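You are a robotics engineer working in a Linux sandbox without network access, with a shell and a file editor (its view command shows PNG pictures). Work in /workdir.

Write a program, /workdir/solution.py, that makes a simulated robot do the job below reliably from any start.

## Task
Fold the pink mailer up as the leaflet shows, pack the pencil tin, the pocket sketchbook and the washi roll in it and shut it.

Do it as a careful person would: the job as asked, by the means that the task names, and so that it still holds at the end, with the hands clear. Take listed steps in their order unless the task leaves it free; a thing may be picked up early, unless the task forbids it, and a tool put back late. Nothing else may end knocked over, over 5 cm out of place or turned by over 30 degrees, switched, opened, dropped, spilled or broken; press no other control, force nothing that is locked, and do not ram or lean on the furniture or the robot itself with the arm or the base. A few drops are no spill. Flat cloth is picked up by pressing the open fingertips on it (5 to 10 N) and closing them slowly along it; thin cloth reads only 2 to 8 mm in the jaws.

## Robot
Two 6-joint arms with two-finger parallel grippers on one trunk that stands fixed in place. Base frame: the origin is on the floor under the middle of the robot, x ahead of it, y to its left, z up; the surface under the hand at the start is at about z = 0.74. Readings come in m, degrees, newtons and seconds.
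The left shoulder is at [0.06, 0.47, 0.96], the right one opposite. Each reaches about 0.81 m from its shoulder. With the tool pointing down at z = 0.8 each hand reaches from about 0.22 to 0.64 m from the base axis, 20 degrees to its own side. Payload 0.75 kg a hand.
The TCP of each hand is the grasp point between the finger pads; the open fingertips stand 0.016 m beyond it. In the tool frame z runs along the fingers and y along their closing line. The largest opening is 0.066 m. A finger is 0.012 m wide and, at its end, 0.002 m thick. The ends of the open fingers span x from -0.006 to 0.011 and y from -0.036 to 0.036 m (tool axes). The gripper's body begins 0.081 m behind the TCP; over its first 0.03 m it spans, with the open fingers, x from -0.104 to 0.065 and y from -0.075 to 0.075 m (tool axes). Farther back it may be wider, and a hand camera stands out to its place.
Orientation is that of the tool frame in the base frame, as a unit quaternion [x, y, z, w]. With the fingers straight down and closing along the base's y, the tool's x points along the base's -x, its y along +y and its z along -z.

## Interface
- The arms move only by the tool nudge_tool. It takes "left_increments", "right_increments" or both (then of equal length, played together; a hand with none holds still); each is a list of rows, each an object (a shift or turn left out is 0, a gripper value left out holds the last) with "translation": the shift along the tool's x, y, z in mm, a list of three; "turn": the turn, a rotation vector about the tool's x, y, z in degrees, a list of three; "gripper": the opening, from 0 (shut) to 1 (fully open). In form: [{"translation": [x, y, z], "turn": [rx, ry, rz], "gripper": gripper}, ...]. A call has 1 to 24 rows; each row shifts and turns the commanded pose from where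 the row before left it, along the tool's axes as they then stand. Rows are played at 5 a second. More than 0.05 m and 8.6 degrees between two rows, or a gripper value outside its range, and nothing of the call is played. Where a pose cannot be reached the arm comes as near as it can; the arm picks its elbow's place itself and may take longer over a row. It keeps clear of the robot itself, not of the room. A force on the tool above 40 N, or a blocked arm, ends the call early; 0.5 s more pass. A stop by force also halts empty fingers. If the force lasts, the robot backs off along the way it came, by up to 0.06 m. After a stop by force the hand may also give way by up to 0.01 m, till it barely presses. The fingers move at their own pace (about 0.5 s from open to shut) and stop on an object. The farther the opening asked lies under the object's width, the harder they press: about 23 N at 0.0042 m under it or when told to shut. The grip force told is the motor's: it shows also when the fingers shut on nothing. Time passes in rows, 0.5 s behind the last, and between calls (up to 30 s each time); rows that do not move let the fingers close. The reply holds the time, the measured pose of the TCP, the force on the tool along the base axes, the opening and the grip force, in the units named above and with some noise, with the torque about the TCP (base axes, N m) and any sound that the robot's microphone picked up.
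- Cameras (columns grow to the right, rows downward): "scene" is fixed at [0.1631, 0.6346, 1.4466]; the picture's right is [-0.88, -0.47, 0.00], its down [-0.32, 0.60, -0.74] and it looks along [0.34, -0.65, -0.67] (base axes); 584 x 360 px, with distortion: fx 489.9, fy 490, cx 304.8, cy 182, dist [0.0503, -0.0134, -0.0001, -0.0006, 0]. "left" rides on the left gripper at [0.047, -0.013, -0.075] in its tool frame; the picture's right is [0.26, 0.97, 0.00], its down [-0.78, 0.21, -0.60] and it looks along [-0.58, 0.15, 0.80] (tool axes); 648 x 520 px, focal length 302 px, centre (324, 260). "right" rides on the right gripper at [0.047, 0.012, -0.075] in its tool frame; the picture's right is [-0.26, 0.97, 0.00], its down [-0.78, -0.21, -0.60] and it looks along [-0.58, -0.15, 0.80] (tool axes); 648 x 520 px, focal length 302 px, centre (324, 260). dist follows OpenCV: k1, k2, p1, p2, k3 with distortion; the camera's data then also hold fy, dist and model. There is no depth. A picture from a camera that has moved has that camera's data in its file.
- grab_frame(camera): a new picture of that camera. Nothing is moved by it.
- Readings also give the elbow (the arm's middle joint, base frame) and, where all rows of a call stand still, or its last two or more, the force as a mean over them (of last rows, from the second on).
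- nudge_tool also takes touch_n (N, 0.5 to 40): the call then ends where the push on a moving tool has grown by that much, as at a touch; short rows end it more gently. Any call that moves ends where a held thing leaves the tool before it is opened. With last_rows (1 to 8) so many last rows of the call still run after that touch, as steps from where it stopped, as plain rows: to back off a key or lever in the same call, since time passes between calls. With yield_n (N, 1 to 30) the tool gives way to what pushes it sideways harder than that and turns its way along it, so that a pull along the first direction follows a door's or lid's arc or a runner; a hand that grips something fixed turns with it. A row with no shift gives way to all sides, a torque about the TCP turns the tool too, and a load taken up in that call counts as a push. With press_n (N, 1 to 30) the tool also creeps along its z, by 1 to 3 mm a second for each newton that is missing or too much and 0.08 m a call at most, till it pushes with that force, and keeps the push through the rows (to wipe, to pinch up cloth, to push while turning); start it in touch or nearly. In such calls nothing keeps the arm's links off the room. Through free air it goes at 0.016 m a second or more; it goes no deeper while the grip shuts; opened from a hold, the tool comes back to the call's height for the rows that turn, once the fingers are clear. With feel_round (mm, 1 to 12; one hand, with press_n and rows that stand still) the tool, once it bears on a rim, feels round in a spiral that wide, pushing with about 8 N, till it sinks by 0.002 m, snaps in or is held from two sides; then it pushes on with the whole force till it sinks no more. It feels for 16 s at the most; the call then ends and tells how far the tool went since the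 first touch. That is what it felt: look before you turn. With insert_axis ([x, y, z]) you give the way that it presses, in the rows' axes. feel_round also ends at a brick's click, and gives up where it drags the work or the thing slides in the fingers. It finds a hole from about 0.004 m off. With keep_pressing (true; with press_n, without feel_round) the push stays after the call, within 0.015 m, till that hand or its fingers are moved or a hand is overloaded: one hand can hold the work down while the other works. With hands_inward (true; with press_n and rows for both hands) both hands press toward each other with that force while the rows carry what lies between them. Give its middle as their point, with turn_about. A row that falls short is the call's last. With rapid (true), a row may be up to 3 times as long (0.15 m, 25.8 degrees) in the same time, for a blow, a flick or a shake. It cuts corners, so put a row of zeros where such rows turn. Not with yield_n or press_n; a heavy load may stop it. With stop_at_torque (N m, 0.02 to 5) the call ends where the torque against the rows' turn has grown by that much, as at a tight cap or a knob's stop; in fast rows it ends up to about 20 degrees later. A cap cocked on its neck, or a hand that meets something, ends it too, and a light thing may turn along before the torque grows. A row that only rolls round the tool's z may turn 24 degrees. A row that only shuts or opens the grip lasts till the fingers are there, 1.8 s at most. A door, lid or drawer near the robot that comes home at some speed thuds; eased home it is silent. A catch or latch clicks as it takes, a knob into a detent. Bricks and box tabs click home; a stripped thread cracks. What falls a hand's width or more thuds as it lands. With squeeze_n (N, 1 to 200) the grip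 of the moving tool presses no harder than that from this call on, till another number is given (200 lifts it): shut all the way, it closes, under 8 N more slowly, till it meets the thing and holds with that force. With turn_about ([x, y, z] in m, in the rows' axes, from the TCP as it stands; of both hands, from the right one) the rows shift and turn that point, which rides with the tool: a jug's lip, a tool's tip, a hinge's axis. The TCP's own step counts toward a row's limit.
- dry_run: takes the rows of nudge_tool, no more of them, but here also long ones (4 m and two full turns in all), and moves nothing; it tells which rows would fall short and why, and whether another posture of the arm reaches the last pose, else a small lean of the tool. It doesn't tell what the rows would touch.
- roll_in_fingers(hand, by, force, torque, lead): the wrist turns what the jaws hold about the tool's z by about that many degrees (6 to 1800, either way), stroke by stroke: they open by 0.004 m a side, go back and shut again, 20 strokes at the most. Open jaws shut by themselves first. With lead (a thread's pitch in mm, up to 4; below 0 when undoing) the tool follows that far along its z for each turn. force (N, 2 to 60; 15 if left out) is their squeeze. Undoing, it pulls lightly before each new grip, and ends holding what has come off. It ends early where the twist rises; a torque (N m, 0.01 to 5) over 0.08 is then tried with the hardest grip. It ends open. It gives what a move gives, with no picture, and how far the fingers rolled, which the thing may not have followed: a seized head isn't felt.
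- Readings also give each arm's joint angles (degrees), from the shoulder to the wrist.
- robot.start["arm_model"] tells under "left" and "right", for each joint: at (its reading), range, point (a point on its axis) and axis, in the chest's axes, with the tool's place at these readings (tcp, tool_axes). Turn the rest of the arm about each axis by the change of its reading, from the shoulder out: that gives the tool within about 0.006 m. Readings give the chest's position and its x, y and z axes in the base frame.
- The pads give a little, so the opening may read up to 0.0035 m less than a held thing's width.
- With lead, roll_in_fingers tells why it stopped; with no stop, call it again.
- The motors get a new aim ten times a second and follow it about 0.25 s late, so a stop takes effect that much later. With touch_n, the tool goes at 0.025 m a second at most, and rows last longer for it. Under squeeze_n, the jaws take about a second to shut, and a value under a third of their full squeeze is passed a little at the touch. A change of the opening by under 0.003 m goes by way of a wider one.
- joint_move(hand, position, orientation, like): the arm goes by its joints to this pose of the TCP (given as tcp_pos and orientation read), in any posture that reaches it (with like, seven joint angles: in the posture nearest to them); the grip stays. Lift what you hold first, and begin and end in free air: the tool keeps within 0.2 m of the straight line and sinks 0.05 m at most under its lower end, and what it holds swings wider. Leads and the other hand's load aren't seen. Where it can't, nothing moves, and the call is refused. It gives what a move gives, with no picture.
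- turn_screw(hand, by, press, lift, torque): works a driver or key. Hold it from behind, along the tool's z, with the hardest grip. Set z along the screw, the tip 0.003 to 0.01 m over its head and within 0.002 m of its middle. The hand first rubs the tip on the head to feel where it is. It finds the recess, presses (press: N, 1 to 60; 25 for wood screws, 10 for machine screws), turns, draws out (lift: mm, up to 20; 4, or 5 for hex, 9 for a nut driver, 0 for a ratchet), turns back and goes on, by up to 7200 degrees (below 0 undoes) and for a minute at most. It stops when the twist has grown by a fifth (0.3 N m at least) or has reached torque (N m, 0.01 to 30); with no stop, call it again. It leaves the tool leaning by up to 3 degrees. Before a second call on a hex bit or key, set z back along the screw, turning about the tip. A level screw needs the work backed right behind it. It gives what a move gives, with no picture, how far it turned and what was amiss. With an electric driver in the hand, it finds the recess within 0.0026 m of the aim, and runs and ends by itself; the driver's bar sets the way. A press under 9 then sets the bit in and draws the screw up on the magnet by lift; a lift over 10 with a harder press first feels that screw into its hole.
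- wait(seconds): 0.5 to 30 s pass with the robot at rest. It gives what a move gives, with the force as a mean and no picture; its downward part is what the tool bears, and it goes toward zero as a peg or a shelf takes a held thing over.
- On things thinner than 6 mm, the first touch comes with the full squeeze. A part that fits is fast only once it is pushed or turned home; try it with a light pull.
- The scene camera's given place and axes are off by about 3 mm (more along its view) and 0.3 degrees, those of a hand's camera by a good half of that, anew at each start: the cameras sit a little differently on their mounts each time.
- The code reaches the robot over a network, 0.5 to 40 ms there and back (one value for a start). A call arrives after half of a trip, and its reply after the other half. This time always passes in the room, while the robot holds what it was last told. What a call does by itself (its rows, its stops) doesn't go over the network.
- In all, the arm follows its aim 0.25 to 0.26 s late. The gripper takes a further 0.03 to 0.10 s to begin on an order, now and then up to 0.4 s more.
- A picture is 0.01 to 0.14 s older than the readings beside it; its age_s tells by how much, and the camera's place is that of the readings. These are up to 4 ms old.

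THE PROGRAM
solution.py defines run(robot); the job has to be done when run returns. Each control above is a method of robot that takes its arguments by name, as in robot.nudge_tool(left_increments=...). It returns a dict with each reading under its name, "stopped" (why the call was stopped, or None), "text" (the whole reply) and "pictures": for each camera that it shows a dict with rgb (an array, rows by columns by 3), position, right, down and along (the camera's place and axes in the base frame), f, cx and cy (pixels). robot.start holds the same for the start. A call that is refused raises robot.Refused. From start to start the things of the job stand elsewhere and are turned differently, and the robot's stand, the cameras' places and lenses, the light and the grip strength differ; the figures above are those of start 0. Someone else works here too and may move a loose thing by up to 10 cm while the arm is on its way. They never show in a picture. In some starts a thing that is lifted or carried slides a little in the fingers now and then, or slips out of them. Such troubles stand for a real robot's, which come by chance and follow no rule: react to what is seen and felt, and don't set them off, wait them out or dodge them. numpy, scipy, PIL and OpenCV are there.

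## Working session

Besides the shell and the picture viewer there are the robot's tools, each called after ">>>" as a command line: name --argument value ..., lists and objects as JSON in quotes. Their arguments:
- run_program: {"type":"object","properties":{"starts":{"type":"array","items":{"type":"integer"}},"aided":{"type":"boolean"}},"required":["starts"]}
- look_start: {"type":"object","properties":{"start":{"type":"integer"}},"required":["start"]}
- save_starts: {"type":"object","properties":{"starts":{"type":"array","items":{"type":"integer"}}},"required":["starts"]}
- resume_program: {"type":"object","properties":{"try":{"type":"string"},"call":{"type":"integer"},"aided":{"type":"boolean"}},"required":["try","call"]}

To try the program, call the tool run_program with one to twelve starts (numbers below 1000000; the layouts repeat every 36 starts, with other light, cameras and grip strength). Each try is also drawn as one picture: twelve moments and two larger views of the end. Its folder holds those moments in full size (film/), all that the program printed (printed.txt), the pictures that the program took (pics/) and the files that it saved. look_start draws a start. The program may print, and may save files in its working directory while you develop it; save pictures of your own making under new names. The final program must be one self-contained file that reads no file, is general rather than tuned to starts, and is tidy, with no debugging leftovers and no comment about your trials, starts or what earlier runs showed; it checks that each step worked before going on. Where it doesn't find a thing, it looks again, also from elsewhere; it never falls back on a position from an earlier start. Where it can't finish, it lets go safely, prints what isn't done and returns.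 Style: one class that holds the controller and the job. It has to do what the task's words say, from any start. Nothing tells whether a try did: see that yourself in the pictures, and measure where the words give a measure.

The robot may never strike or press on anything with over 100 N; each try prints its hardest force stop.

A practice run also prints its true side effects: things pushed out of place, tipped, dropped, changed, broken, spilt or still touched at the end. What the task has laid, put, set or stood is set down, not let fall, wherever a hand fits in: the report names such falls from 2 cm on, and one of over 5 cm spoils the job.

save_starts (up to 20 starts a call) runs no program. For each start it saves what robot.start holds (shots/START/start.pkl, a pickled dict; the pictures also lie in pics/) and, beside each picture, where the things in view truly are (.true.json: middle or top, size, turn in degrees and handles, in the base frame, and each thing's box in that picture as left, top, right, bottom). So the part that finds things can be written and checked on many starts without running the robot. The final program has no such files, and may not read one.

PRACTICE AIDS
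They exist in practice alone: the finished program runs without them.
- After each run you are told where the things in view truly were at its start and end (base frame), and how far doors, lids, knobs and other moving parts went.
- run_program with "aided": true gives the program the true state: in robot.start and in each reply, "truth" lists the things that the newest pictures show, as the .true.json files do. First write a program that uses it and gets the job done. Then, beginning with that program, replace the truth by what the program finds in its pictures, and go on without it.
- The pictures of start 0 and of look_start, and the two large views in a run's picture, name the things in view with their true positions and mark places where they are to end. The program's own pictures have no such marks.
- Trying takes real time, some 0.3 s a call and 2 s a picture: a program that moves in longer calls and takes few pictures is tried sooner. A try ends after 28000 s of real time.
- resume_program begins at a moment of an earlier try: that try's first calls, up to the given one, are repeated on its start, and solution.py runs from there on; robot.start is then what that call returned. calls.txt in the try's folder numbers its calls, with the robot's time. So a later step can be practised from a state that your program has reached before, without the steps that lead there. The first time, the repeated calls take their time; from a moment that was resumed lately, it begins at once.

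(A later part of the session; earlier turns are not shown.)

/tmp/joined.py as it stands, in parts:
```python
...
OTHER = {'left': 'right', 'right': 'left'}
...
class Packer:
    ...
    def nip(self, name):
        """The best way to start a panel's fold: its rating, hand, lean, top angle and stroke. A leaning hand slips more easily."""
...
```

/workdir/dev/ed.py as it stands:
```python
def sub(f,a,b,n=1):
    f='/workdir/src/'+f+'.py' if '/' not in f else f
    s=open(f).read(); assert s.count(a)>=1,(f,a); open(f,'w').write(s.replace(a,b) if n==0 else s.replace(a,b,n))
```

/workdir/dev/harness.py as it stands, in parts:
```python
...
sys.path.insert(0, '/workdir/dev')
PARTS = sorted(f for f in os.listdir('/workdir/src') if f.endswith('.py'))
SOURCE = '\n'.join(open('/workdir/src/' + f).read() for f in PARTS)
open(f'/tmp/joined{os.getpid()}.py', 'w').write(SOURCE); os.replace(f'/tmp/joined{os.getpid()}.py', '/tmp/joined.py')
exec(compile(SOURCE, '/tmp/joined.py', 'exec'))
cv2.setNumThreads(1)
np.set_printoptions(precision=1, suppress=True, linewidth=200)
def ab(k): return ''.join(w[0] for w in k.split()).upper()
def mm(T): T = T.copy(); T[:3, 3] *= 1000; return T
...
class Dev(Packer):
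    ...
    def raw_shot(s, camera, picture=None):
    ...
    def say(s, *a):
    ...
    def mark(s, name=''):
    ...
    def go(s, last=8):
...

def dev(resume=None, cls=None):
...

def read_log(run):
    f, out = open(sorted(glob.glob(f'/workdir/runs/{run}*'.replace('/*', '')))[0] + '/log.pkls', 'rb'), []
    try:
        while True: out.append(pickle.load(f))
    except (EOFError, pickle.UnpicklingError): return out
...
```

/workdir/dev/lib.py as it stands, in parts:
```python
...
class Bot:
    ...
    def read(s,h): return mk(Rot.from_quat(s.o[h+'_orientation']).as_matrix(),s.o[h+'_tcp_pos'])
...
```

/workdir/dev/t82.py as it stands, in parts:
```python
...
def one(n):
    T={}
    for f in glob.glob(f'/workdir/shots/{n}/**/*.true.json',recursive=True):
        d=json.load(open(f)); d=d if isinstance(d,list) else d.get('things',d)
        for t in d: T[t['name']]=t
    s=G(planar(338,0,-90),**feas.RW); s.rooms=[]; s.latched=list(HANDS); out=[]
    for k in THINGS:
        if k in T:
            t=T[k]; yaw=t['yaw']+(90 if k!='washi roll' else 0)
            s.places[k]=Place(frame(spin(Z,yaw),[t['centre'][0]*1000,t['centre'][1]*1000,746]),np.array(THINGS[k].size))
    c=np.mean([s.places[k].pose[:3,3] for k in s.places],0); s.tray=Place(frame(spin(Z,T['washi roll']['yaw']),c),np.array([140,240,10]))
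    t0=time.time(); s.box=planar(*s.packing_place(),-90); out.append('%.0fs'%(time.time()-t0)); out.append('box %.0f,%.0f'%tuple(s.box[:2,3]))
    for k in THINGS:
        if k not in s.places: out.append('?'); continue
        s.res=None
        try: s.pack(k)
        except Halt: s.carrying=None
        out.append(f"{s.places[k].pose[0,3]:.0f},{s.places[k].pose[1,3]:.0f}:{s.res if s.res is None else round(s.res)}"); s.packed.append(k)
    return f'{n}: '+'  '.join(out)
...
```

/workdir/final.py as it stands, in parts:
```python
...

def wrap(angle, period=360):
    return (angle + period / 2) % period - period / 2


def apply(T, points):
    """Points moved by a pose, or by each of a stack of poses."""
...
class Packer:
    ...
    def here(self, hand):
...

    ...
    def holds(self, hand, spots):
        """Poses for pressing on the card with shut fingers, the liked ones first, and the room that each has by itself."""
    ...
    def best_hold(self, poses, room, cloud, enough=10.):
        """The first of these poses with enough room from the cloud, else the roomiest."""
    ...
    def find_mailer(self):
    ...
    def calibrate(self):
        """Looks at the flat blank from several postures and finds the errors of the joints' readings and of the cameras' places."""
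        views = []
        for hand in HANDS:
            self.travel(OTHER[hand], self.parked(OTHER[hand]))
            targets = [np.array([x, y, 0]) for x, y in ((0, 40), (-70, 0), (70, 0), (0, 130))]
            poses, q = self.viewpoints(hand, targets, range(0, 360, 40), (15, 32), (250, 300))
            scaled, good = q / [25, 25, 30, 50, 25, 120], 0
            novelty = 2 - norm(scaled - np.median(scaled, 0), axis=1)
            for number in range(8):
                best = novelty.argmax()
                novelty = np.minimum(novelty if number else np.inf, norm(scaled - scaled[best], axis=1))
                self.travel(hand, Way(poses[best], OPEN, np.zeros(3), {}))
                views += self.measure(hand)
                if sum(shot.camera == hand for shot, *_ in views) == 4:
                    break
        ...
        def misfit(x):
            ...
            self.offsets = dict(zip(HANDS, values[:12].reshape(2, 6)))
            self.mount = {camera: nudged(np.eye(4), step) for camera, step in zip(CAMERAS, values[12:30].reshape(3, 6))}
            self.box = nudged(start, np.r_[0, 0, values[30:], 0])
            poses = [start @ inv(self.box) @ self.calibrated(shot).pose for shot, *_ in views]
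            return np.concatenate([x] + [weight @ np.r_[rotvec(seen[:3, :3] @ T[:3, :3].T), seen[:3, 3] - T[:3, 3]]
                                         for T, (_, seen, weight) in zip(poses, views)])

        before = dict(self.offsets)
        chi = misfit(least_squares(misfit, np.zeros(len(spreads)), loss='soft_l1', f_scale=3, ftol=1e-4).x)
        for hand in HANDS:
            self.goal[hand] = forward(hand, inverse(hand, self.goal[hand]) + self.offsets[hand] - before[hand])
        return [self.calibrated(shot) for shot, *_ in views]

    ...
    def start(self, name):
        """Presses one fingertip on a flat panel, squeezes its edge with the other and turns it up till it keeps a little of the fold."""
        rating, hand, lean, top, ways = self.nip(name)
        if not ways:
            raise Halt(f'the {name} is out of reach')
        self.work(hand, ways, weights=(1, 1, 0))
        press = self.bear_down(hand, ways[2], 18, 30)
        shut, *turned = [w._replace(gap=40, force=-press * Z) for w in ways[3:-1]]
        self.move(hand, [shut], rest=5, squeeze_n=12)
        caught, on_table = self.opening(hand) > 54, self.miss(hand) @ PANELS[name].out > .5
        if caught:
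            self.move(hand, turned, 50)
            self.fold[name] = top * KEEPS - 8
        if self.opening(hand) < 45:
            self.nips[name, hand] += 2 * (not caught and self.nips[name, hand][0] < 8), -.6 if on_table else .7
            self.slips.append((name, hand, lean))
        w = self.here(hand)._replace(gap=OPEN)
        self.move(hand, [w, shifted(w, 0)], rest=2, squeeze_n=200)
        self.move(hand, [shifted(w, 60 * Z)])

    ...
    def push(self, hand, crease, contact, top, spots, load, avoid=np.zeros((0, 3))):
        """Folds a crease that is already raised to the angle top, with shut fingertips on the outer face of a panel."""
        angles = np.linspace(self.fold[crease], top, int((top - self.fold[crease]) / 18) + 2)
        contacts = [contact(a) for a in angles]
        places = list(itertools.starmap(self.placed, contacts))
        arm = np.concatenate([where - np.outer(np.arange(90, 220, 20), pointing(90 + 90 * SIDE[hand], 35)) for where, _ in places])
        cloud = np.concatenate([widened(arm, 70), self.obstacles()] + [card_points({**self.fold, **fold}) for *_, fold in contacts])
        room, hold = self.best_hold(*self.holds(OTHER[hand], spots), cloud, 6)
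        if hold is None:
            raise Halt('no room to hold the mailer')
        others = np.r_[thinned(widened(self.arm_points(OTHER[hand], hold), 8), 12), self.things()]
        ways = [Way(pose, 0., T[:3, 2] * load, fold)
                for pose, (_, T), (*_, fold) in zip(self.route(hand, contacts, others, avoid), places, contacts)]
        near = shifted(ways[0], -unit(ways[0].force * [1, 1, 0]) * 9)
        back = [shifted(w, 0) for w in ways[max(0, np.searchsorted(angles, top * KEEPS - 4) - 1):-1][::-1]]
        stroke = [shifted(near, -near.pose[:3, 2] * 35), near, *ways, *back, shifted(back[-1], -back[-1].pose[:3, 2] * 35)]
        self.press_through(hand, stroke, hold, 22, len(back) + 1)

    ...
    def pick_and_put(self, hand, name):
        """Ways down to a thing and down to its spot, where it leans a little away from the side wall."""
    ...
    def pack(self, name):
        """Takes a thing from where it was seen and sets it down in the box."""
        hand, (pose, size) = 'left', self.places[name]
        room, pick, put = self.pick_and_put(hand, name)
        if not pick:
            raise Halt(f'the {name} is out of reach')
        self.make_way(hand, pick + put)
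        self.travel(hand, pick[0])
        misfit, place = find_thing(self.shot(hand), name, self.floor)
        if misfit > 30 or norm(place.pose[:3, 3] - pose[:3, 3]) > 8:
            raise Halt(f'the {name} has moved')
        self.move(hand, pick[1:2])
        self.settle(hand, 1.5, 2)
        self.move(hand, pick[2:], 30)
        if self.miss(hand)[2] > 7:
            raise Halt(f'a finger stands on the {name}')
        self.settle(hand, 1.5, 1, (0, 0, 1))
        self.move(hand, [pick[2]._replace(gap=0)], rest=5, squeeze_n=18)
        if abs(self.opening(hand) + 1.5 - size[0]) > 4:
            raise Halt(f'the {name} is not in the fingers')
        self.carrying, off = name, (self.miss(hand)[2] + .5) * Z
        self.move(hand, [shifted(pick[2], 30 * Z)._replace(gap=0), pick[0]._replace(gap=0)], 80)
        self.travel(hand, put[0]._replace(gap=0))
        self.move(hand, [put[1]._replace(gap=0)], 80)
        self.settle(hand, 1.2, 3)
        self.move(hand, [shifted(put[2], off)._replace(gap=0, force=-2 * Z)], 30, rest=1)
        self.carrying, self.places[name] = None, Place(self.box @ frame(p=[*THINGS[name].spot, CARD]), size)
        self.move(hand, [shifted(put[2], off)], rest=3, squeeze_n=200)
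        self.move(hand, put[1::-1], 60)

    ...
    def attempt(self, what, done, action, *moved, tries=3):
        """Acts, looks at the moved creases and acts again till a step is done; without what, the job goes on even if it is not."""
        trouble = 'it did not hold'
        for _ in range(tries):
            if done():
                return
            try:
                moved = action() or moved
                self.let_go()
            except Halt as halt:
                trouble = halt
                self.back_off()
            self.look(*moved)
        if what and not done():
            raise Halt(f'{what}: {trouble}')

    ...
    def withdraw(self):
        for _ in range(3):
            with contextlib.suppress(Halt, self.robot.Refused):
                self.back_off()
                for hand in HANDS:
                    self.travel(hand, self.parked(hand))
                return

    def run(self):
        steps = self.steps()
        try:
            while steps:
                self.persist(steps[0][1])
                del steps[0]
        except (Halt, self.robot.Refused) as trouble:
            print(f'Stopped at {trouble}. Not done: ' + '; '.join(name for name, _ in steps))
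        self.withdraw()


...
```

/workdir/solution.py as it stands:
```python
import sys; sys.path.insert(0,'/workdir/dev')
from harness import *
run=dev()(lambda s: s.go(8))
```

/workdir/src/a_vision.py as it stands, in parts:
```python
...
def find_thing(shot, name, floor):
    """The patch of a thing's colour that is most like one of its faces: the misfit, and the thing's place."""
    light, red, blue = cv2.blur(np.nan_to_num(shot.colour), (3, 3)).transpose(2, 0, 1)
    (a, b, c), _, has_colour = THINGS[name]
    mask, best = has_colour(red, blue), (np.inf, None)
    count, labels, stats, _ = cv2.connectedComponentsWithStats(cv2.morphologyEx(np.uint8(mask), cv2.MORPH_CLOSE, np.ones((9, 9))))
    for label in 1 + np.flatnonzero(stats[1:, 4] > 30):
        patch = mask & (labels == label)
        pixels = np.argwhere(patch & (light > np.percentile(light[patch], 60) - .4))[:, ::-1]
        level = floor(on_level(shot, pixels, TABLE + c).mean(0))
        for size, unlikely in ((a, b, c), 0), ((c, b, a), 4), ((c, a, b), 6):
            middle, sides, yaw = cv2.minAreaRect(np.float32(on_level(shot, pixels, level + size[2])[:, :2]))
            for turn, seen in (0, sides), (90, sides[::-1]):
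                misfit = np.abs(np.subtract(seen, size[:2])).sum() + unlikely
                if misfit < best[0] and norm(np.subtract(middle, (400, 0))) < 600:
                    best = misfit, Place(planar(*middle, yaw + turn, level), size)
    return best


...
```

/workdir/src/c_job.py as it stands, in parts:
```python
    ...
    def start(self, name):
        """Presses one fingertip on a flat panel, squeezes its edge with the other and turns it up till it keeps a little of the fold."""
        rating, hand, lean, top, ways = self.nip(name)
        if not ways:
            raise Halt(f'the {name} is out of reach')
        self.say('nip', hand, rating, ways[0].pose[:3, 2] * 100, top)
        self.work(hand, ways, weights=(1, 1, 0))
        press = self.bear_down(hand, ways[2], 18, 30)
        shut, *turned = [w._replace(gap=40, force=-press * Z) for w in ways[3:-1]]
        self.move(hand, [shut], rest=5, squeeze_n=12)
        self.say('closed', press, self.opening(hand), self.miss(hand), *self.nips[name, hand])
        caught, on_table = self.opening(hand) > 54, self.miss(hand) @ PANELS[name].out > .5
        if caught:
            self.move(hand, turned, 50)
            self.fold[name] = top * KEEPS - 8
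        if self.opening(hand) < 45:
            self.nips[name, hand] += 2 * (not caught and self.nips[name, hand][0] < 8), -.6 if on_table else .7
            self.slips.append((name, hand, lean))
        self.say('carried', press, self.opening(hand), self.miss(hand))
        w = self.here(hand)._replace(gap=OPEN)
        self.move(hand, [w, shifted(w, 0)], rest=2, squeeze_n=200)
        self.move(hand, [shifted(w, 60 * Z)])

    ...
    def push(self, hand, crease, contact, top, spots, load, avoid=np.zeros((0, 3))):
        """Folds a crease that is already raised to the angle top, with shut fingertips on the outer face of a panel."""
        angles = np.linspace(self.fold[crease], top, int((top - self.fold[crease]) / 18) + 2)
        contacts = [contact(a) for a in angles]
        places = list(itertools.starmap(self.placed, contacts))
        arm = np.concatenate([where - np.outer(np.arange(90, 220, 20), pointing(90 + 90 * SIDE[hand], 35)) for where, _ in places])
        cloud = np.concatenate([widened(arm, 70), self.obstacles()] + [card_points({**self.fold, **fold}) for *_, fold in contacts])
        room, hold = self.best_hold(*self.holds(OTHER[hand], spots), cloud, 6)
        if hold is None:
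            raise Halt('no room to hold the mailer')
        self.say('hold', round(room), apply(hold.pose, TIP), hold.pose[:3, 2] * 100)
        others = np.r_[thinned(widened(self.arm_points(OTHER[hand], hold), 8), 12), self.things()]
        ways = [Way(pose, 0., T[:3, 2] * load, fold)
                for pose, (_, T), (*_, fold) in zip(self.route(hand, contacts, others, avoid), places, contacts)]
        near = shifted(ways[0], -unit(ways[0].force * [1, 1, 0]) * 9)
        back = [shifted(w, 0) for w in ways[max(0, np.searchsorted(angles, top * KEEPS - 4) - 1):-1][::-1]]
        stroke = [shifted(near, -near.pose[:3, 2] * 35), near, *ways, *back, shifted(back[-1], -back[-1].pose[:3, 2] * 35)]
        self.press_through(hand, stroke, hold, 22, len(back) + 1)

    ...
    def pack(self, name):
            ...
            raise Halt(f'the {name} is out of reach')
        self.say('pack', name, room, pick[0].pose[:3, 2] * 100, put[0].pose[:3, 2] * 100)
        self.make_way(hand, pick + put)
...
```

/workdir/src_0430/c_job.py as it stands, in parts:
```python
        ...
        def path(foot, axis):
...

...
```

```bash
cd /workdir/dev; grep -n "count" ../src/a_vision.py; python - <<'E'
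from ed import sub
sub('b_sight',"scaled, good = q / [25, 25, 30, 50, 25, 120], 0","scaled = q / [25, 25, 30, 50, 25, 120]")
sub('b_sight',"""        chi = misfit(least_squares(misfit, np.zeros(len(spreads)), loss='soft_l1', f_scale=3, ftol=1e-4).x)
        self.say('calibrated', (chi ** 2).sum(), len(chi), *self.offsets.values())
""","""        misfit(least_squares(misfit, np.zeros(len(spreads)), loss='soft_l1', f_scale=3, ftol=1e-4).x)
        self.say('calibrated', *self.offsets.values())
""")
sub('c_job',"rating, hand, lean, top, ways = self.nip(name)","_, hand, lean, top, ways = self.nip(name)")
sub('c_job',"self.say('nip', hand, rating,","self.say('nip', hand, _,")
sub('c_job',"room, hold = self.best_hold(*self.holds(OTHER[hand], spots), cloud, 6)","_, hold = self.best_hold(*self.holds(OTHER[hand], spots), cloud, 6)")
sub('c_job',"self.say('hold', round(room),","self.say('hold', round(_),")
sub('c_job',"room, pick, put = self.pick_and_put(hand, name)","_, pick, put = self.pick_and_put(hand, name)")
sub('c_job',"self.say('pack', name, room,","self.say('pack', name, _,")
sub('a_geom','''def wrap(angle, period=360):
    return (angle + period / 2) % period - period / 2


''','')
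sub('d_steps',"""            except Halt as halt:
                self.say('AGAIN', halt)
                if not left:
                    raise""","""            except (Halt, ValueError, self.robot.Refused):
                self.say('AGAIN', repr(sys.exc_info()[1])[:90])
                if not left:
                    raise""")
sub('d_steps',"except (Halt, self.robot.Refused) as trouble:","except (Halt, ValueError, self.robot.Refused) as trouble:")
sub('d_steps',"contextlib.suppress(Halt, self.robot.Refused)","contextlib.suppress(Halt, ValueError, self.robot.Refused)")
sub('d_steps',"""            except Halt as halt:
                    self.say('TROUBLE', halt)""","""            except Halt:
                    self.say('TROUBLE', sys.exc_info()[1])""")
h=open('harness.py').read()
h=h.replace("def ab(k):","def wrap(angle, period=360): return (angle + period / 2) % period - period / 2\ndef ab(k):")
open('harness.py','w').write(h)
E
sed -i 's/count, labels/_, labels/' ../src/a_vision.py
cat > build_log.py <<'E'
import os
src='\n'.join(open('/workdir/src/'+f).read() for f in sorted(os.listdir('/workdir/src')) if f.endswith('.py'))
h=open('/workdir/dev/harness.py').read()
h=h[h.index('cv2.setNumThreads'):h.index('def read_log')]
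out=src+'''

import sys, pickle, traceback, time, os, glob, types
_m = sys.modules.setdefault('harness', types.ModuleType('harness'))
for _c in Place, Way:
    _c.__module__ = 'harness'; setattr(_m, _c.__name__, _c)
'''+h+'''
def job(s):
    try: s.go(8)
    except Halt:
        s.withdraw(); raise
run = dev()(job)
'''
open('/workdir/logged.py','w').write(out)
E
python build_log.py; mkdir -p /tmp/tt; cd /tmp/tt; python - <<'E'
import pickle,numpy as np
g={'__name__':'solution_x'}; exec(compile(open('/workdir/logged.py').read(),'solution.py','exec'),g)
class R:
    start=pickle.load(open('/workdir/shots/29/start.pkl','rb')); Refused=KeyError
    def grab_frame(s,camera): return {'pictures':s.start['pictures'],'text':''}
r=R(); r.start.pop('truth',None)
d=g['Dev'](r); d.find_mailer(); d.tray=g['Place'](np.eye(4),(1,2)); d.way_out=[d.here('left')]; d.mark('x'); d.raw_shot('scene'); d.say('braced',1.); print(open('out.txt').read())
E
cd /tmp/tt; python -c "
import sys; sys.path.insert(0,'/workdir/dev')
from harness import *
print(pickle.load(open('state3.pkl','rb'))['tray'])"; grep -n "count" /workdir/src/a_vision.py
```

```text
69:    return cv2.mean(votes, mask)[0] * cv2.countNonZero(mask)
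201:        found = np.array([np.bincount(panels, counted, len(PANELS)) for counted in (agree, None)])
229:        counts = np.histogram(points @ ahead, 60, (-240, 0), weights=votes)[0]
230:        steps = np.correlate(counts, np.repeat([-1, 1], 8))
269:    count, labels, stats, _ = cv2.connectedComponentsWithStats(cv2.morphologyEx(np.uint8(mask), cv2.MORPH_CLOSE, np.ones((9, 9))))
3 MARK x 1s cpu2 rss128
4 braced 1.0

Place(pose=array([[1., 0., 0., 0.],
       [0., 1., 0., 0.],
       [0., 0., 1., 0.],
       [0., 0., 0., 1.]]), size=(1, 2))
69:    return cv2.mean(votes, mask)[0] * cv2.countNonZero(mask)
201:        found = np.array([np.bincount(panels, counted, len(PANELS)) for counted in (agree, None)])
229:        counts = np.histogram(points @ ahead, 60, (-240, 0), weights=votes)[0]
230:        steps = np.correlate(counts, np.repeat([-1, 1], 8))
```

```bash
cd /workdir; cp logged.py solution.py; rm -rf src_bak_125; cp -r src src_bak_125
```

```text
(no output)
```

>>> run_program --starts '[65,67,70,60,36,37,43,50,48,69,51,58]'

```text
start 65: the program ran to its end; ended at 1066 s after 584 calls; force stops 0; side effects: none; picture: runs/125_start65/film.png
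truly, at the start (base frame, m): pink mailer middle [0.366, -0.065, 0.741], turned -102.0 degrees; pencil tin middle [0.52, 0.273, 0.754], turned -90.0 degrees; pink mailer inside top [0.37, -0.066, 0.743], turned -102.0 degrees; pocket sketchbook middle [0.367, 0.285, 0.754], turned -11.0 degrees; washi roll middle [0.445, 0.279, 0.754], turned -95.0 degrees; order board middle [0.445, 0.279, 0.745], turned -95.0 degrees; pink mailer front wall middle [0.286, -0.048, 0.741], turned to 0.0 degrees (shut 90.0, open 0.0); pink mailer left front ear middle [0.308, 0.052, 0.741], turned to -0.0 degrees (shut 90.0, open 0.0); pink mailer right front ear middle [0.265, -0.148, 0.741], turned to -0.0 degrees (shut 90.0, open 0.0); pink mailer left outer wall middle [0.39, 0.047, 0.741], turned to -0.0 degrees (shut 90.0, open 0.0); pink mailer right outer wall middle [0.342, -0.178, 0.741], turned to -0.0 degrees (shut 90.0, open 0.0); pink mailer left wall top middle [0.398, 0.081, 0.741], turned to -0.0 degrees (shut 90.0, open 0.0); pink mailer back wall middle [0.448, -0.083, 0.741], turned to -0.0 degrees (shut 90.0, open 0.0); pink mailer left inner wall middle [0.405, 0.115, 0.741], turned to -0.0 degrees (shut 90.0, open 0.0); pink mailer right wall top middle [0.335, -0.212, 0.741], turned to -0.0 degrees (shut 90.0, open 0.0); pink mailer left back ear middle [0.468, 0.018, 0.741], turned to 0.0 degrees (shut 90.0, open 0.0)
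truly, at the end (base frame, m): pink mailer middle [0.347, -0.002, 0.741], turned -94.0 degrees; order board middle [0.445, 0.279, 0.745], turned -95.0 degrees; pink mailer left wall top middle [0.353, 0.078, 0.805], turned to 89.7 degrees (shut 90.0, open 0.0); pink mailer right wall top middle [0.342, -0.082, 0.805], turned to 82.6 degrees (shut 90.0, open 0.0); pink mailer left outer wall middle [0.353, 0.081, 0.773], turned to 89.6 degrees (shut 90.0, open 0.0); pink mailer left front ear middle [0.324, 0.08, 0.772], turned to 89.4 degrees (shut 90.0, open 0.0); pink mailer right outer wall middle [0.342, -0.085, 0.773], turned to 89.6 degrees (shut 90.0, open 0.0); pink mailer right inner wall middle [0.342, -0.078, 0.775], turned to 96.7 degrees (shut 90.0, open 0.0); pink mailer left lid wing middle [0.355, 0.066, 0.78], turned to 99.8 degrees (shut 90.0, open 0.0); pink mailer right front ear middle [0.313, -0.08, 0.772], turned to 89.4 degrees (shut 90.0, open 0.0); pink mailer right lid wing middle [0.345, -0.069, 0.781], turned to 103.1 degrees (shut 90.0, open 0.0); pink mailer lid middle [0.349, -0.002, 0.803], turned to 91.7 degrees (shut 90.0, open 0.0); pink mailer tuck flap middle [0.299, 0.001, 0.774], turned to 87.8 degrees (shut 90.0, open 0.0); pink mailer front wall middle [0.296, 0.002, 0.773], turned to 89.2 degrees (shut 90.0, open 0.0); pink mailer back wall middle [0.399, -0.006, 0.773], turned to 90.0 degrees (shut 90.0, open 0.0)
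truly, parts that move: pink mailer front wall turns from 90 (shut) to 0 (open) degrees: 0 at the start, 0 to 138.7 on the way, 89.2 at the end; pink mailer left front ear turns from 90 (shut) to 0 (open) degrees: -0 at the start, -4.8 to 170.3 on the way, 89.4 at the end; pink mailer right front ear turns from 90 (shut) to 0 (open) degrees: -0 at the start, -4.2 to 168.4 on the way, 89.4 at the end; pink mailer left outer wall turns from 90 (shut) to 0 (open) degrees: -0 at the start, -0.1 to 90 on the way, 89.6 at the end; pink mailer right outer wall turns from 90 (shut) to 0 (open) degrees: -0 at the start, -0.1 to 90 on the way, 89.6 at the end; pink mailer left wall top turns from 90 (shut) to 0 (open) degrees: -0 at the start, -1.4 to 95.3 on the way, 89.7 at the end; pink mailer back wall turns from 90 (shut) to 0 (open) degrees: -0 at the start, -0.1 to 143.8 on the way, 90 at the end; pink mailer left inner wall turns from 90 (shut) to 0 (open) degrees: -0 at the start, -0 to 112.5 on the way, 89.7 at the end

start 67: the program ran to its end; ended at 1127 s after 627 calls; force stops 0; side effects: none; picture: runs/125_start67/film.png
truly, at the start (base frame, m): pink mailer middle [0.286, -0.097, 0.741], turned -115.0 degrees; pencil tin middle [0.472, 0.226, 0.754], turned -87.0 degrees; pink mailer inside top [0.289, -0.099, 0.743], turned -115.0 degrees; pocket sketchbook middle [0.318, 0.231, 0.754], turned -8.0 degrees; washi roll middle [0.396, 0.228, 0.754], turned -92.0 degrees; pink mailer front wall middle [0.211, -0.062, 0.741], turned to 0.0 degrees (shut 90.0, open 0.0); pink mailer left outer wall middle [0.334, 0.007, 0.741], turned to -0.0 degrees (shut 90.0, open 0.0); pink mailer left front ear middle [0.255, 0.03, 0.741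], turned to -0.0 degrees (shut 90.0, open 0.0); order board middle [0.396, 0.228, 0.745], turned -92.0 degrees; pink mailer back wall middle [0.361, -0.132, 0.741], turned to -0.0 degrees (shut 90.0, open 0.0); pink mailer left wall top middle [0.349, 0.039, 0.741], turned to -0.0 degrees (shut 90.0, open 0.0); pink mailer left back ear middle [0.403, -0.038, 0.741], turned to 0.0 degrees (shut 90.0, open 0.0); pink mailer left inner wall middle [0.363, 0.07, 0.741], turned to -0.0 degrees (shut 90.0, open 0.0); pink mailer right front ear middle [0.169, -0.156, 0.741], turned to -0.0 degrees (shut 90.0, open 0.0); pink mailer right outer wall middle [0.237, -0.202, 0.741], turned to -0.0 degrees (shut 90.0, open 0.0); pink mailer right back ear middle [0.317, -0.224, 0.741], turned to 0.0 degrees (shut 90.0, open 0.0)
truly, at the end (base frame, m): pink mailer middle [0.345, 0.0, 0.741], turned -93.0 degrees; order board middle [0.396, 0.228, 0.745], turned -92.0 degrees; pink mailer right wall top middle [0.34, -0.08, 0.805], turned to 79.7 degrees (shut 90.0, open 0.0); pink mailer left wall top middle [0.35, 0.08, 0.804], turned to 92.1 degrees (shut 90.0, open 0.0); pink mailer right outer wall middle [0.34, -0.083, 0.773], turned to 89.6 degrees (shut 90.0, open 0.0); pink mailer right lid wing middle [0.343, -0.072, 0.781], turned to 89.3 degrees (shut 90.0, open 0.0); pink mailer right inner wall middle [0.34, -0.076, 0.775], turned to 99.5 degrees (shut 90.0, open 0.0); pink mailer left outer wall middle [0.35, 0.083, 0.773], turned to 89.6 degrees (shut 90.0, open 0.0); pink mailer right front ear middle [0.311, -0.078, 0.772], turned to 89.5 degrees (shut 90.0, open 0.0); pink mailer left front ear middle [0.321, 0.082, 0.772], turned to 89.4 degrees (shut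 90.0, open 0.0); pink mailer left inner wall middle [0.35, 0.076, 0.774], turned to 87.3 degrees (shut 90.0, open 0.0); pink mailer left lid wing middle [0.352, 0.068, 0.782], turned to 100.0 degrees (shut 90.0, open 0.0); pink mailer lid middle [0.347, 0.0, 0.804], turned to 91.1 degrees (shut 90.0, open 0.0); pink mailer tuck flap middle [0.297, 0.003, 0.776], turned to 88.3 degrees (shut 90.0, open 0.0); pink mailer front wall middle [0.293, 0.003, 0.773], turned to 89.2 degrees (shut 90.0, open 0.0); pink mailer back wall middle [0.397, -0.003, 0.773], turned to 89.2 degrees (shut 90.0, open 0.0)
truly, parts that move: pink mailer front wall turns from 90 (shut) to 0 (open) degrees: 0 at the start, 0 to 139.6 on the way, 89.2 at the end; pink mailer left outer wall turns from 90 (shut) to 0 (open) degrees: -0 at the start, -0.2 to 90.6 on the way, 89.6 at the end; pink mailer left front ear turns from 90 (shut) to 0 (open) degrees: -0 at the start, -5.9 to 167.8 on the way, 89.4 at the end; pink mailer back wall turns from 90 (shut) to 0 (open) degrees: -0 at the start, -0.1 to 144.9 on the way, 89.2 at the end; pink mailer left wall top turns from 90 (shut) to 0 (open) degrees: -0 at the start, -0.7 to 96.6 on the way, 92.1 at the end; pink mailer left back ear turns from 90 (shut) to 0 (open) degrees: 0 at the start, -14.8 to 161.7 on the way, 89.5 at the end; pink mailer left inner wall turns from 90 (shut) to 0 (open) degrees: -0 at the start, -0 to 109.2 on the way, 87.3 at the end; pink mailer right front ear turns from 90 (shut) to 0 (open) degrees: -0 at the start, -5.3 to 172 on the way, 89.5 at the end

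start 70: the program ran to its end; ended at 1140 s after 630 calls; force stops 0; side effects: none; picture: runs/125_start70/film.png
truly, at the start (base frame, m): pink mailer middle [0.287, -0.213, 0.741], turned -117.0 degrees; pencil tin middle [0.435, 0.126, 0.754], turned -83.0 degrees; pink mailer inside top [0.291, -0.215, 0.743], turned -117.0 degrees; pocket sketchbook middle [0.281, 0.121, 0.754], turned -4.0 degrees; washi roll middle [0.359, 0.123, 0.754], turned -88.0 degrees; pink mailer back wall middle [0.361, -0.251, 0.741], turned to -0.0 degrees (shut 90.0, open 0.0); order board middle [0.359, 0.123, 0.745], turned -88.0 degrees; pink mailer right back ear middle [0.313, -0.342, 0.741], turned to 0.0 degrees (shut 90.0, open 0.0); pink mailer lid middle [0.434, -0.288, 0.741], turned to -0.0 degrees (shut 90.0, open 0.0); pink mailer left back ear middle [0.407, -0.159, 0.741], turned to 0.0 degrees (shut 90.0, open 0.0); pink mailer right outer wall middle [0.235, -0.316, 0.741], turned to -0.0 degrees (shut 90.0, open 0.0); pink mailer left outer wall middle [0.34, -0.111, 0.741], turned to -0.0 degrees (shut 90.0, open 0.0); pink mailer right lid wing middle [0.39, -0.373, 0.741], turned to 0.0 degrees (shut 90.0, open 0.0); pink mailer front wall middle [0.214, -0.176, 0.741], turned to 0.0 degrees (shut 90.0, open 0.0); pink mailer left lid wing middle [0.477, -0.203, 0.741], turned to 0.0 degrees (shut 90.0, open 0.0); pink mailer right wall top middle [0.219, -0.347, 0.741], turned to -0.0 degrees (shut 90.0, open 0.0)
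truly, at the end (base frame, m): pink mailer middle [0.345, -0.051, 0.741], turned -94.0 degrees; pencil tin middle [0.341, -0.016, 0.751], turned -3.0 degrees; pink mailer right wall top middle [0.339, -0.131, 0.805], turned to 78.6 degrees (shut 90.0, open 0.0); pink mailer right lid wing middle [0.339, -0.117, 0.788], turned to 103.0 degrees (shut 90.0, open 0.0); pink mailer right outer wall middle [0.339, -0.134, 0.773], turned to 89.7 degrees (shut 90.0, open 0.0); pink mailer right inner wall middle [0.339, -0.127, 0.775], turned to 100.6 degrees (shut 90.0, open 0.0); order board middle [0.359, 0.123, 0.745], turned -88.0 degrees; pink mailer lid middle [0.346, -0.051, 0.81], turned to 82.7 degrees (shut 90.0, open 0.0); pink mailer tuck flap middle [0.296, -0.048, 0.788], turned to 96.2 degrees (shut 90.0, open 0.0); pink mailer left wall top middle [0.35, 0.029, 0.805], turned to 87.7 degrees (shut 90.0, open 0.0); pink mailer back wall middle [0.396, -0.054, 0.773], turned to 90.6 degrees (shut 90.0, open 0.0); pink mailer front wall middle [0.293, -0.047, 0.773], turned to 89.8 degrees (shut 90.0, open 0.0); pink mailer left outer wall middle [0.35, 0.033, 0.773], turned to 89.6 degrees (shut 90.0, open 0.0); pink mailer left lid wing middle [0.348, 0.017, 0.788], turned to 99.9 degrees (shut 90.0, open 0.0); pink mailer left inner wall middle [0.35, 0.025, 0.774], turned to 91.7 degrees (shut 90.0, open 0.0); mailer leaflet middle [0.689, -0.221, 0.873], turned -102.0 degrees
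truly, parts that move: pink mailer back wall turns from 90 (shut) to 0 (open) degrees: -0 at the start, -0.1 to 145.5 on the way, 90.6 at the end; pink mailer right back ear turns from 90 (shut) to 0 (open) degrees: 0 at the start, -15.3 to 167.2 on the way, 89.4 at the end; pink mailer lid turns from 90 (shut) to 0 (open) degrees: -0 at the start, -98.2 to 87.2 on the way, 82.7 at the end; pink mailer left back ear turns from 90 (shut) to 0 (open) degrees: 0 at the start, -15.7 to 158.9 on the way, 89.5 at the end; pink mailer right outer wall turns from 90 (shut) to 0 (open) degrees: -0 at the start, -0.2 to 90.4 on the way, 89.7 at the end; pink mailer left outer wall turns from 90 (shut) to 0 (open) degrees: -0 at the start, -0.2 to 90.2 on the way, 89.6 at the end; pink mailer right lid wing turns from 90 (shut) to 0 (open) degrees: 0 at the start, -6.8 to 172 on the way, 103 at the end; pink mailer front wall turns from 90 (shut) to 0 (open) degrees: 0 at the start, 0 to 136.7 on the way, 89.8 at the end

start 60: the program ran to its end; ended at 996 s after 557 calls; force stops 0; side effects: none; picture: runs/125_start60/film.png
truly, at the start (base frame, m): pink mailer middle [0.364, -0.157, 0.741], turned -98.0 degrees; pencil tin middle [0.374, 0.178, 0.754], turned 96.0 degrees; pink mailer inside top [0.368, -0.158, 0.743], turned -98.0 degrees; pocket sketchbook middle [0.528, 0.18, 0.754], turned 175.0 degrees; washi roll middle [0.45, 0.179, 0.754], turned 91.0 degrees; order board middle [0.45, 0.179, 0.745], turned 91.0 degrees; pink mailer left inner wall middle [0.388, 0.025, 0.741], turned to -0.0 degrees (shut 90.0, open 0.0); pink mailer left wall top middle [0.384, -0.009, 0.741], turned to -0.0 degrees (shut 90.0, open 0.0); pink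 mailer front wall middle [0.282, -0.146, 0.741], turned to 0.0 degrees (shut 90.0, open 0.0); pink mailer left front ear middle [0.297, -0.045, 0.741], turned to -0.0 degrees (shut 90.0, open 0.0); pink mailer left outer wall middle [0.379, -0.043, 0.741], turned to -0.0 degrees (shut 90.0, open 0.0); pink mailer back wall middle [0.446, -0.168, 0.741], turned to -0.0 degrees (shut 90.0, open 0.0); pink mailer right front ear middle [0.269, -0.248, 0.741], turned to -0.0 degrees (shut 90.0, open 0.0); pink mailer right outer wall middle [0.349, -0.271, 0.741], turned to -0.0 degrees (shut 90.0, open 0.0); pink mailer left back ear middle [0.458, -0.066, 0.741], turned to 0.0 degrees (shut 90.0, open 0.0); pink mailer right back ear middle [0.431, -0.27, 0.741], turned to 0.0 degrees (shut 90.0, open 0.0)
truly, at the end (base frame, m): pink mailer middle [0.351, -0.004, 0.741], turned -94.0 degrees; pink mailer right wall top middle [0.345, -0.084, 0.805], turned to 79.5 degrees (shut 90.0, open 0.0); pink mailer left wall top middle [0.357, 0.076, 0.805], turned to 80.9 degrees (shut 90.0, open 0.0); order board middle [0.45, 0.179, 0.745], turned 91.0 degrees; pink mailer right outer wall middle [0.345, -0.087, 0.773], turned to 89.6 degrees (shut 90.0, open 0.0); pink mailer left outer wall middle [0.357, 0.08, 0.773], turned to 89.6 degrees (shut 90.0, open 0.0); pink mailer left front ear middle [0.328, 0.079, 0.772], turned to 89.4 degrees (shut 90.0, open 0.0); pink mailer right inner wall middle [0.345, -0.08, 0.775], turned to 99.8 degrees (shut 90.0, open 0.0); pink mailer right front ear middle [0.316, -0.081, 0.772], turned to 89.5 degrees (shut 90.0, open 0.0); pink mailer left inner wall middle [0.357, 0.073, 0.775], turned to 98.3 degrees (shut 90.0, open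 0.0); pink mailer right lid wing middle [0.349, -0.07, 0.78], turned to 103.0 degrees (shut 90.0, open 0.0); pink mailer left lid wing middle [0.359, 0.064, 0.78], turned to 99.8 degrees (shut 90.0, open 0.0); pink mailer lid middle [0.353, -0.004, 0.803], turned to 92.6 degrees (shut 90.0, open 0.0); pink mailer tuck flap middle [0.303, 0.0, 0.773], turned to 86.8 degrees (shut 90.0, open 0.0); pink mailer front wall middle [0.299, 0.0, 0.773], turned to 89.2 degrees (shut 90.0, open 0.0); pink mailer back wall middle [0.403, -0.007, 0.773], turned to 89.4 degrees (shut 90.0, open 0.0)
truly, parts that move: pink mailer left inner wall turns from 90 (shut) to 0 (open) degrees: -0 at the start, -0 to 109.8 on the way, 98.3 at the end; pink mailer left wall top turns from 90 (shut) to 0 (open) degrees: -0 at the start, -1.1 to 98.3 on the way, 80.9 at the end; pink mailer front wall turns from 90 (shut) to 0 (open) degrees: 0 at the start, 0 to 139.6 on the way, 89.2 at the end; pink mailer left front ear turns from 90 (shut) to 0 (open) degrees: -0 at the start, -5.9 to 166.8 on the way, 89.4 at the end; pink mailer left outer wall turns from 90 (shut) to 0 (open) degrees: -0 at the start, -0.2 to 90.5 on the way, 89.6 at the end; pink mailer back wall turns from 90 (shut) to 0 (open) degrees: -0 at the start, -0.1 to 143.6 on the way, 89.4 at the end; pink mailer right front ear turns from 90 (shut) to 0 (open) degrees: -0 at the start, -5.4 to 169 on the way, 89.5 at the end; pink mailer right outer wall turns from 90 (shut) to 0 (open) degrees: -0 at the start, -0.1 to 89.9 on the way, 89.6 at the end

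start 36: the program ran to its end; ended at 1115 s after 608 calls; force stops 0; side effects: none; picture: runs/125_start36/film.png
truly, at the start (base frame, m): pink mailer middle [0.427, -0.077, 0.741], turned 24.0 degrees; pencil tin middle [0.665, 0.287, 0.754], turned -90.0 degrees; pink mailer inside top [0.425, -0.074, 0.743], turned 24.0 degrees; pocket sketchbook middle [0.511, 0.302, 0.754], turned -11.0 degrees; washi roll middle [0.589, 0.294, 0.754], turned -95.0 degrees; pink mailer left back ear middle [0.3, -0.044, 0.741], turned to 0.0 degrees (shut 90.0, open 0.0); pink mailer tuck flap middle [0.329, 0.144, 0.741], turned to -0.0 degrees (shut 90.0, open 0.0); pink mailer left lid wing middle [0.274, 0.034, 0.741], turned to 0.0 degrees (shut 90.0, open 0.0); pink mailer left outer wall middle [0.322, -0.124, 0.741], turned to -0.0 degrees (shut 90.0, open 0.0); pink mailer right lid wing middle [0.447, 0.112, 0.741], turned to 0.0 degrees (shut 90.0, open 0.0); pink mailer left wall top middle [0.29, -0.138, 0.741], turned to -0.0 degrees (shut 90.0, open 0.0); pink mailer left inner wall middle [0.259, -0.152, 0.741], turned to -0.0 degrees (shut 90.0, open 0.0); pink mailer back wall middle [0.393, -0.001, 0.741], turned to -0.0 degrees (shut 90.0, open 0.0); pink mailer lid middle [0.36, 0.073, 0.741], turned to -0.0 degrees (shut 90.0, open 0.0); order board middle [0.589, 0.294, 0.745], turned -95.0 degrees; pink mailer left front ear middle [0.366, -0.193, 0.741], turned to -0.0 degrees (shut 90.0, open 0.0)
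truly, at the end (base frame, m): pink mailer left wall top middle [0.339, 0.083, 0.805], turned to 81.3 degrees (shut 90.0, open 0.0); pink mailer right wall top middle [0.336, -0.077, 0.805], turned to 79.5 degrees (shut 90.0, open 0.0); pink mailer left outer wall middle [0.339, 0.087, 0.773], turned to 89.6 degrees (shut 90.0, open 0.0); pink mailer right outer wall middle [0.336, -0.08, 0.773], turned to 89.6 degrees (shut 90.0, open 0.0); pink mailer left inner wall middle [0.339, 0.08, 0.775], turned to 97.9 degrees (shut 90.0, open 0.0); pink mailer right inner wall middle [0.336, -0.073, 0.775], turned to 99.7 degrees (shut 90.0, open 0.0); pink mailer left lid wing middle [0.342, 0.071, 0.78], turned to 99.9 degrees (shut 90.0, open 0.0); pink mailer right lid wing middle [0.34, -0.064, 0.781], turned to 103.2 degrees (shut 90.0, open 0.0); order board middle [0.589, 0.294, 0.745], turned -95.0 degrees; pink mailer lid middle [0.34, 0.003, 0.803], turned to 92.4 degrees (shut 90.0, open 0.0); pink mailer tuck flap middle [0.29, 0.004, 0.774], turned to 87.0 degrees (shut 90.0, open 0.0); pink mailer front wall middle [0.286, 0.004, 0.773], turned to 89.2 degrees (shut 90.0, open 0.0); pink mailer back wall middle [0.39, 0.002, 0.773], turned to 89.2 degrees (shut 90.0, open 0.0)
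truly, parts that move: pink mailer left back ear turns from 90 (shut) to 0 (open) degrees: 0 at the start, -13.3 to 162.5 on the way, 89.4 at the end; pink mailer tuck flap turns from 90 (shut) to 0 (open) degrees: -0 at the start, -0 to 137 on the way, 87 at the end; pink mailer left lid wing turns from 90 (shut) to 0 (open) degrees: 0 at the start, 0 to 172 on the way, 99.9 at the end; pink mailer left outer wall turns from 90 (shut) to 0 (open) degrees: -0 at the start, -0.9 to 90.3 on the way, 89.6 at the end; pink mailer right lid wing turns from 90 (shut) to 0 (open) degrees: 0 at the start, -14.8 to 172 on the way, 103.2 at the end; pink mailer left wall top turns from 90 (shut) to 0 (open) degrees: -0 at the start, -4.1 to 96.1 on the way, 81.3 at the end; pink mailer left inner wall turns from 90 (shut) to 0 (open) degrees: -0 at the start, -0 to 111.2 on the way, 97.9 at the end; pink mailer back wall turns from 90 (shut) to 0 (open) degrees: -0 at the start, -0.1 to 144.1 on the way, 89.2 at the end

start 37: the program ran to its end; ended at 1153 s after 625 calls; force stops 0; side effects: none; picture: runs/125_start37/film.png
truly, at the start (base frame, m): pink mailer middle [0.33, -0.15, 0.741], turned 0.0 degrees; pencil tin middle [0.477, 0.149, 0.754], turned 103.0 degrees; pink mailer inside top [0.33, -0.146, 0.743], turned 0.0 degrees; pocket sketchbook middle [0.629, 0.17, 0.754], turned -178.0 degrees; washi roll middle [0.552, 0.159, 0.754], turned 98.0 degrees; pink mailer back wall middle [0.33, -0.067, 0.741], turned to -0.0 degrees (shut 90.0, open 0.0); pink mailer front wall middle [0.33, -0.233, 0.741], turned to 0.0 degrees (shut 90.0, open 0.0); pink mailer left back ear middle [0.227, -0.068, 0.741], turned to 0.0 degrees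 (shut 90.0, open 0.0); pink mailer right back ear middle [0.433, -0.068, 0.741], turned to 0.0 degrees (shut 90.0, open 0.0); pink mailer left outer wall middle [0.215, -0.15, 0.741], turned to -0.0 degrees (shut 90.0, open 0.0); pink mailer right outer wall middle [0.445, -0.15, 0.741], turned to -0.0 degrees (shut 90.0, open 0.0); pink mailer lid middle [0.33, 0.014, 0.741], turned to -0.0 degrees (shut 90.0, open 0.0); pink mailer left front ear middle [0.227, -0.232, 0.741], turned to -0.0 degrees (shut 90.0, open 0.0); pink mailer right front ear middle [0.433, -0.232, 0.741], turned to -0.0 degrees (shut 90.0, open 0.0); pink mailer right wall top middle [0.48, -0.15, 0.741], turned to -0.0 degrees (shut 90.0, open 0.0); pink mailer left lid wing middle [0.235, 0.014, 0.741], turned to 0.0 degrees (shut 90.0, open 0.0)
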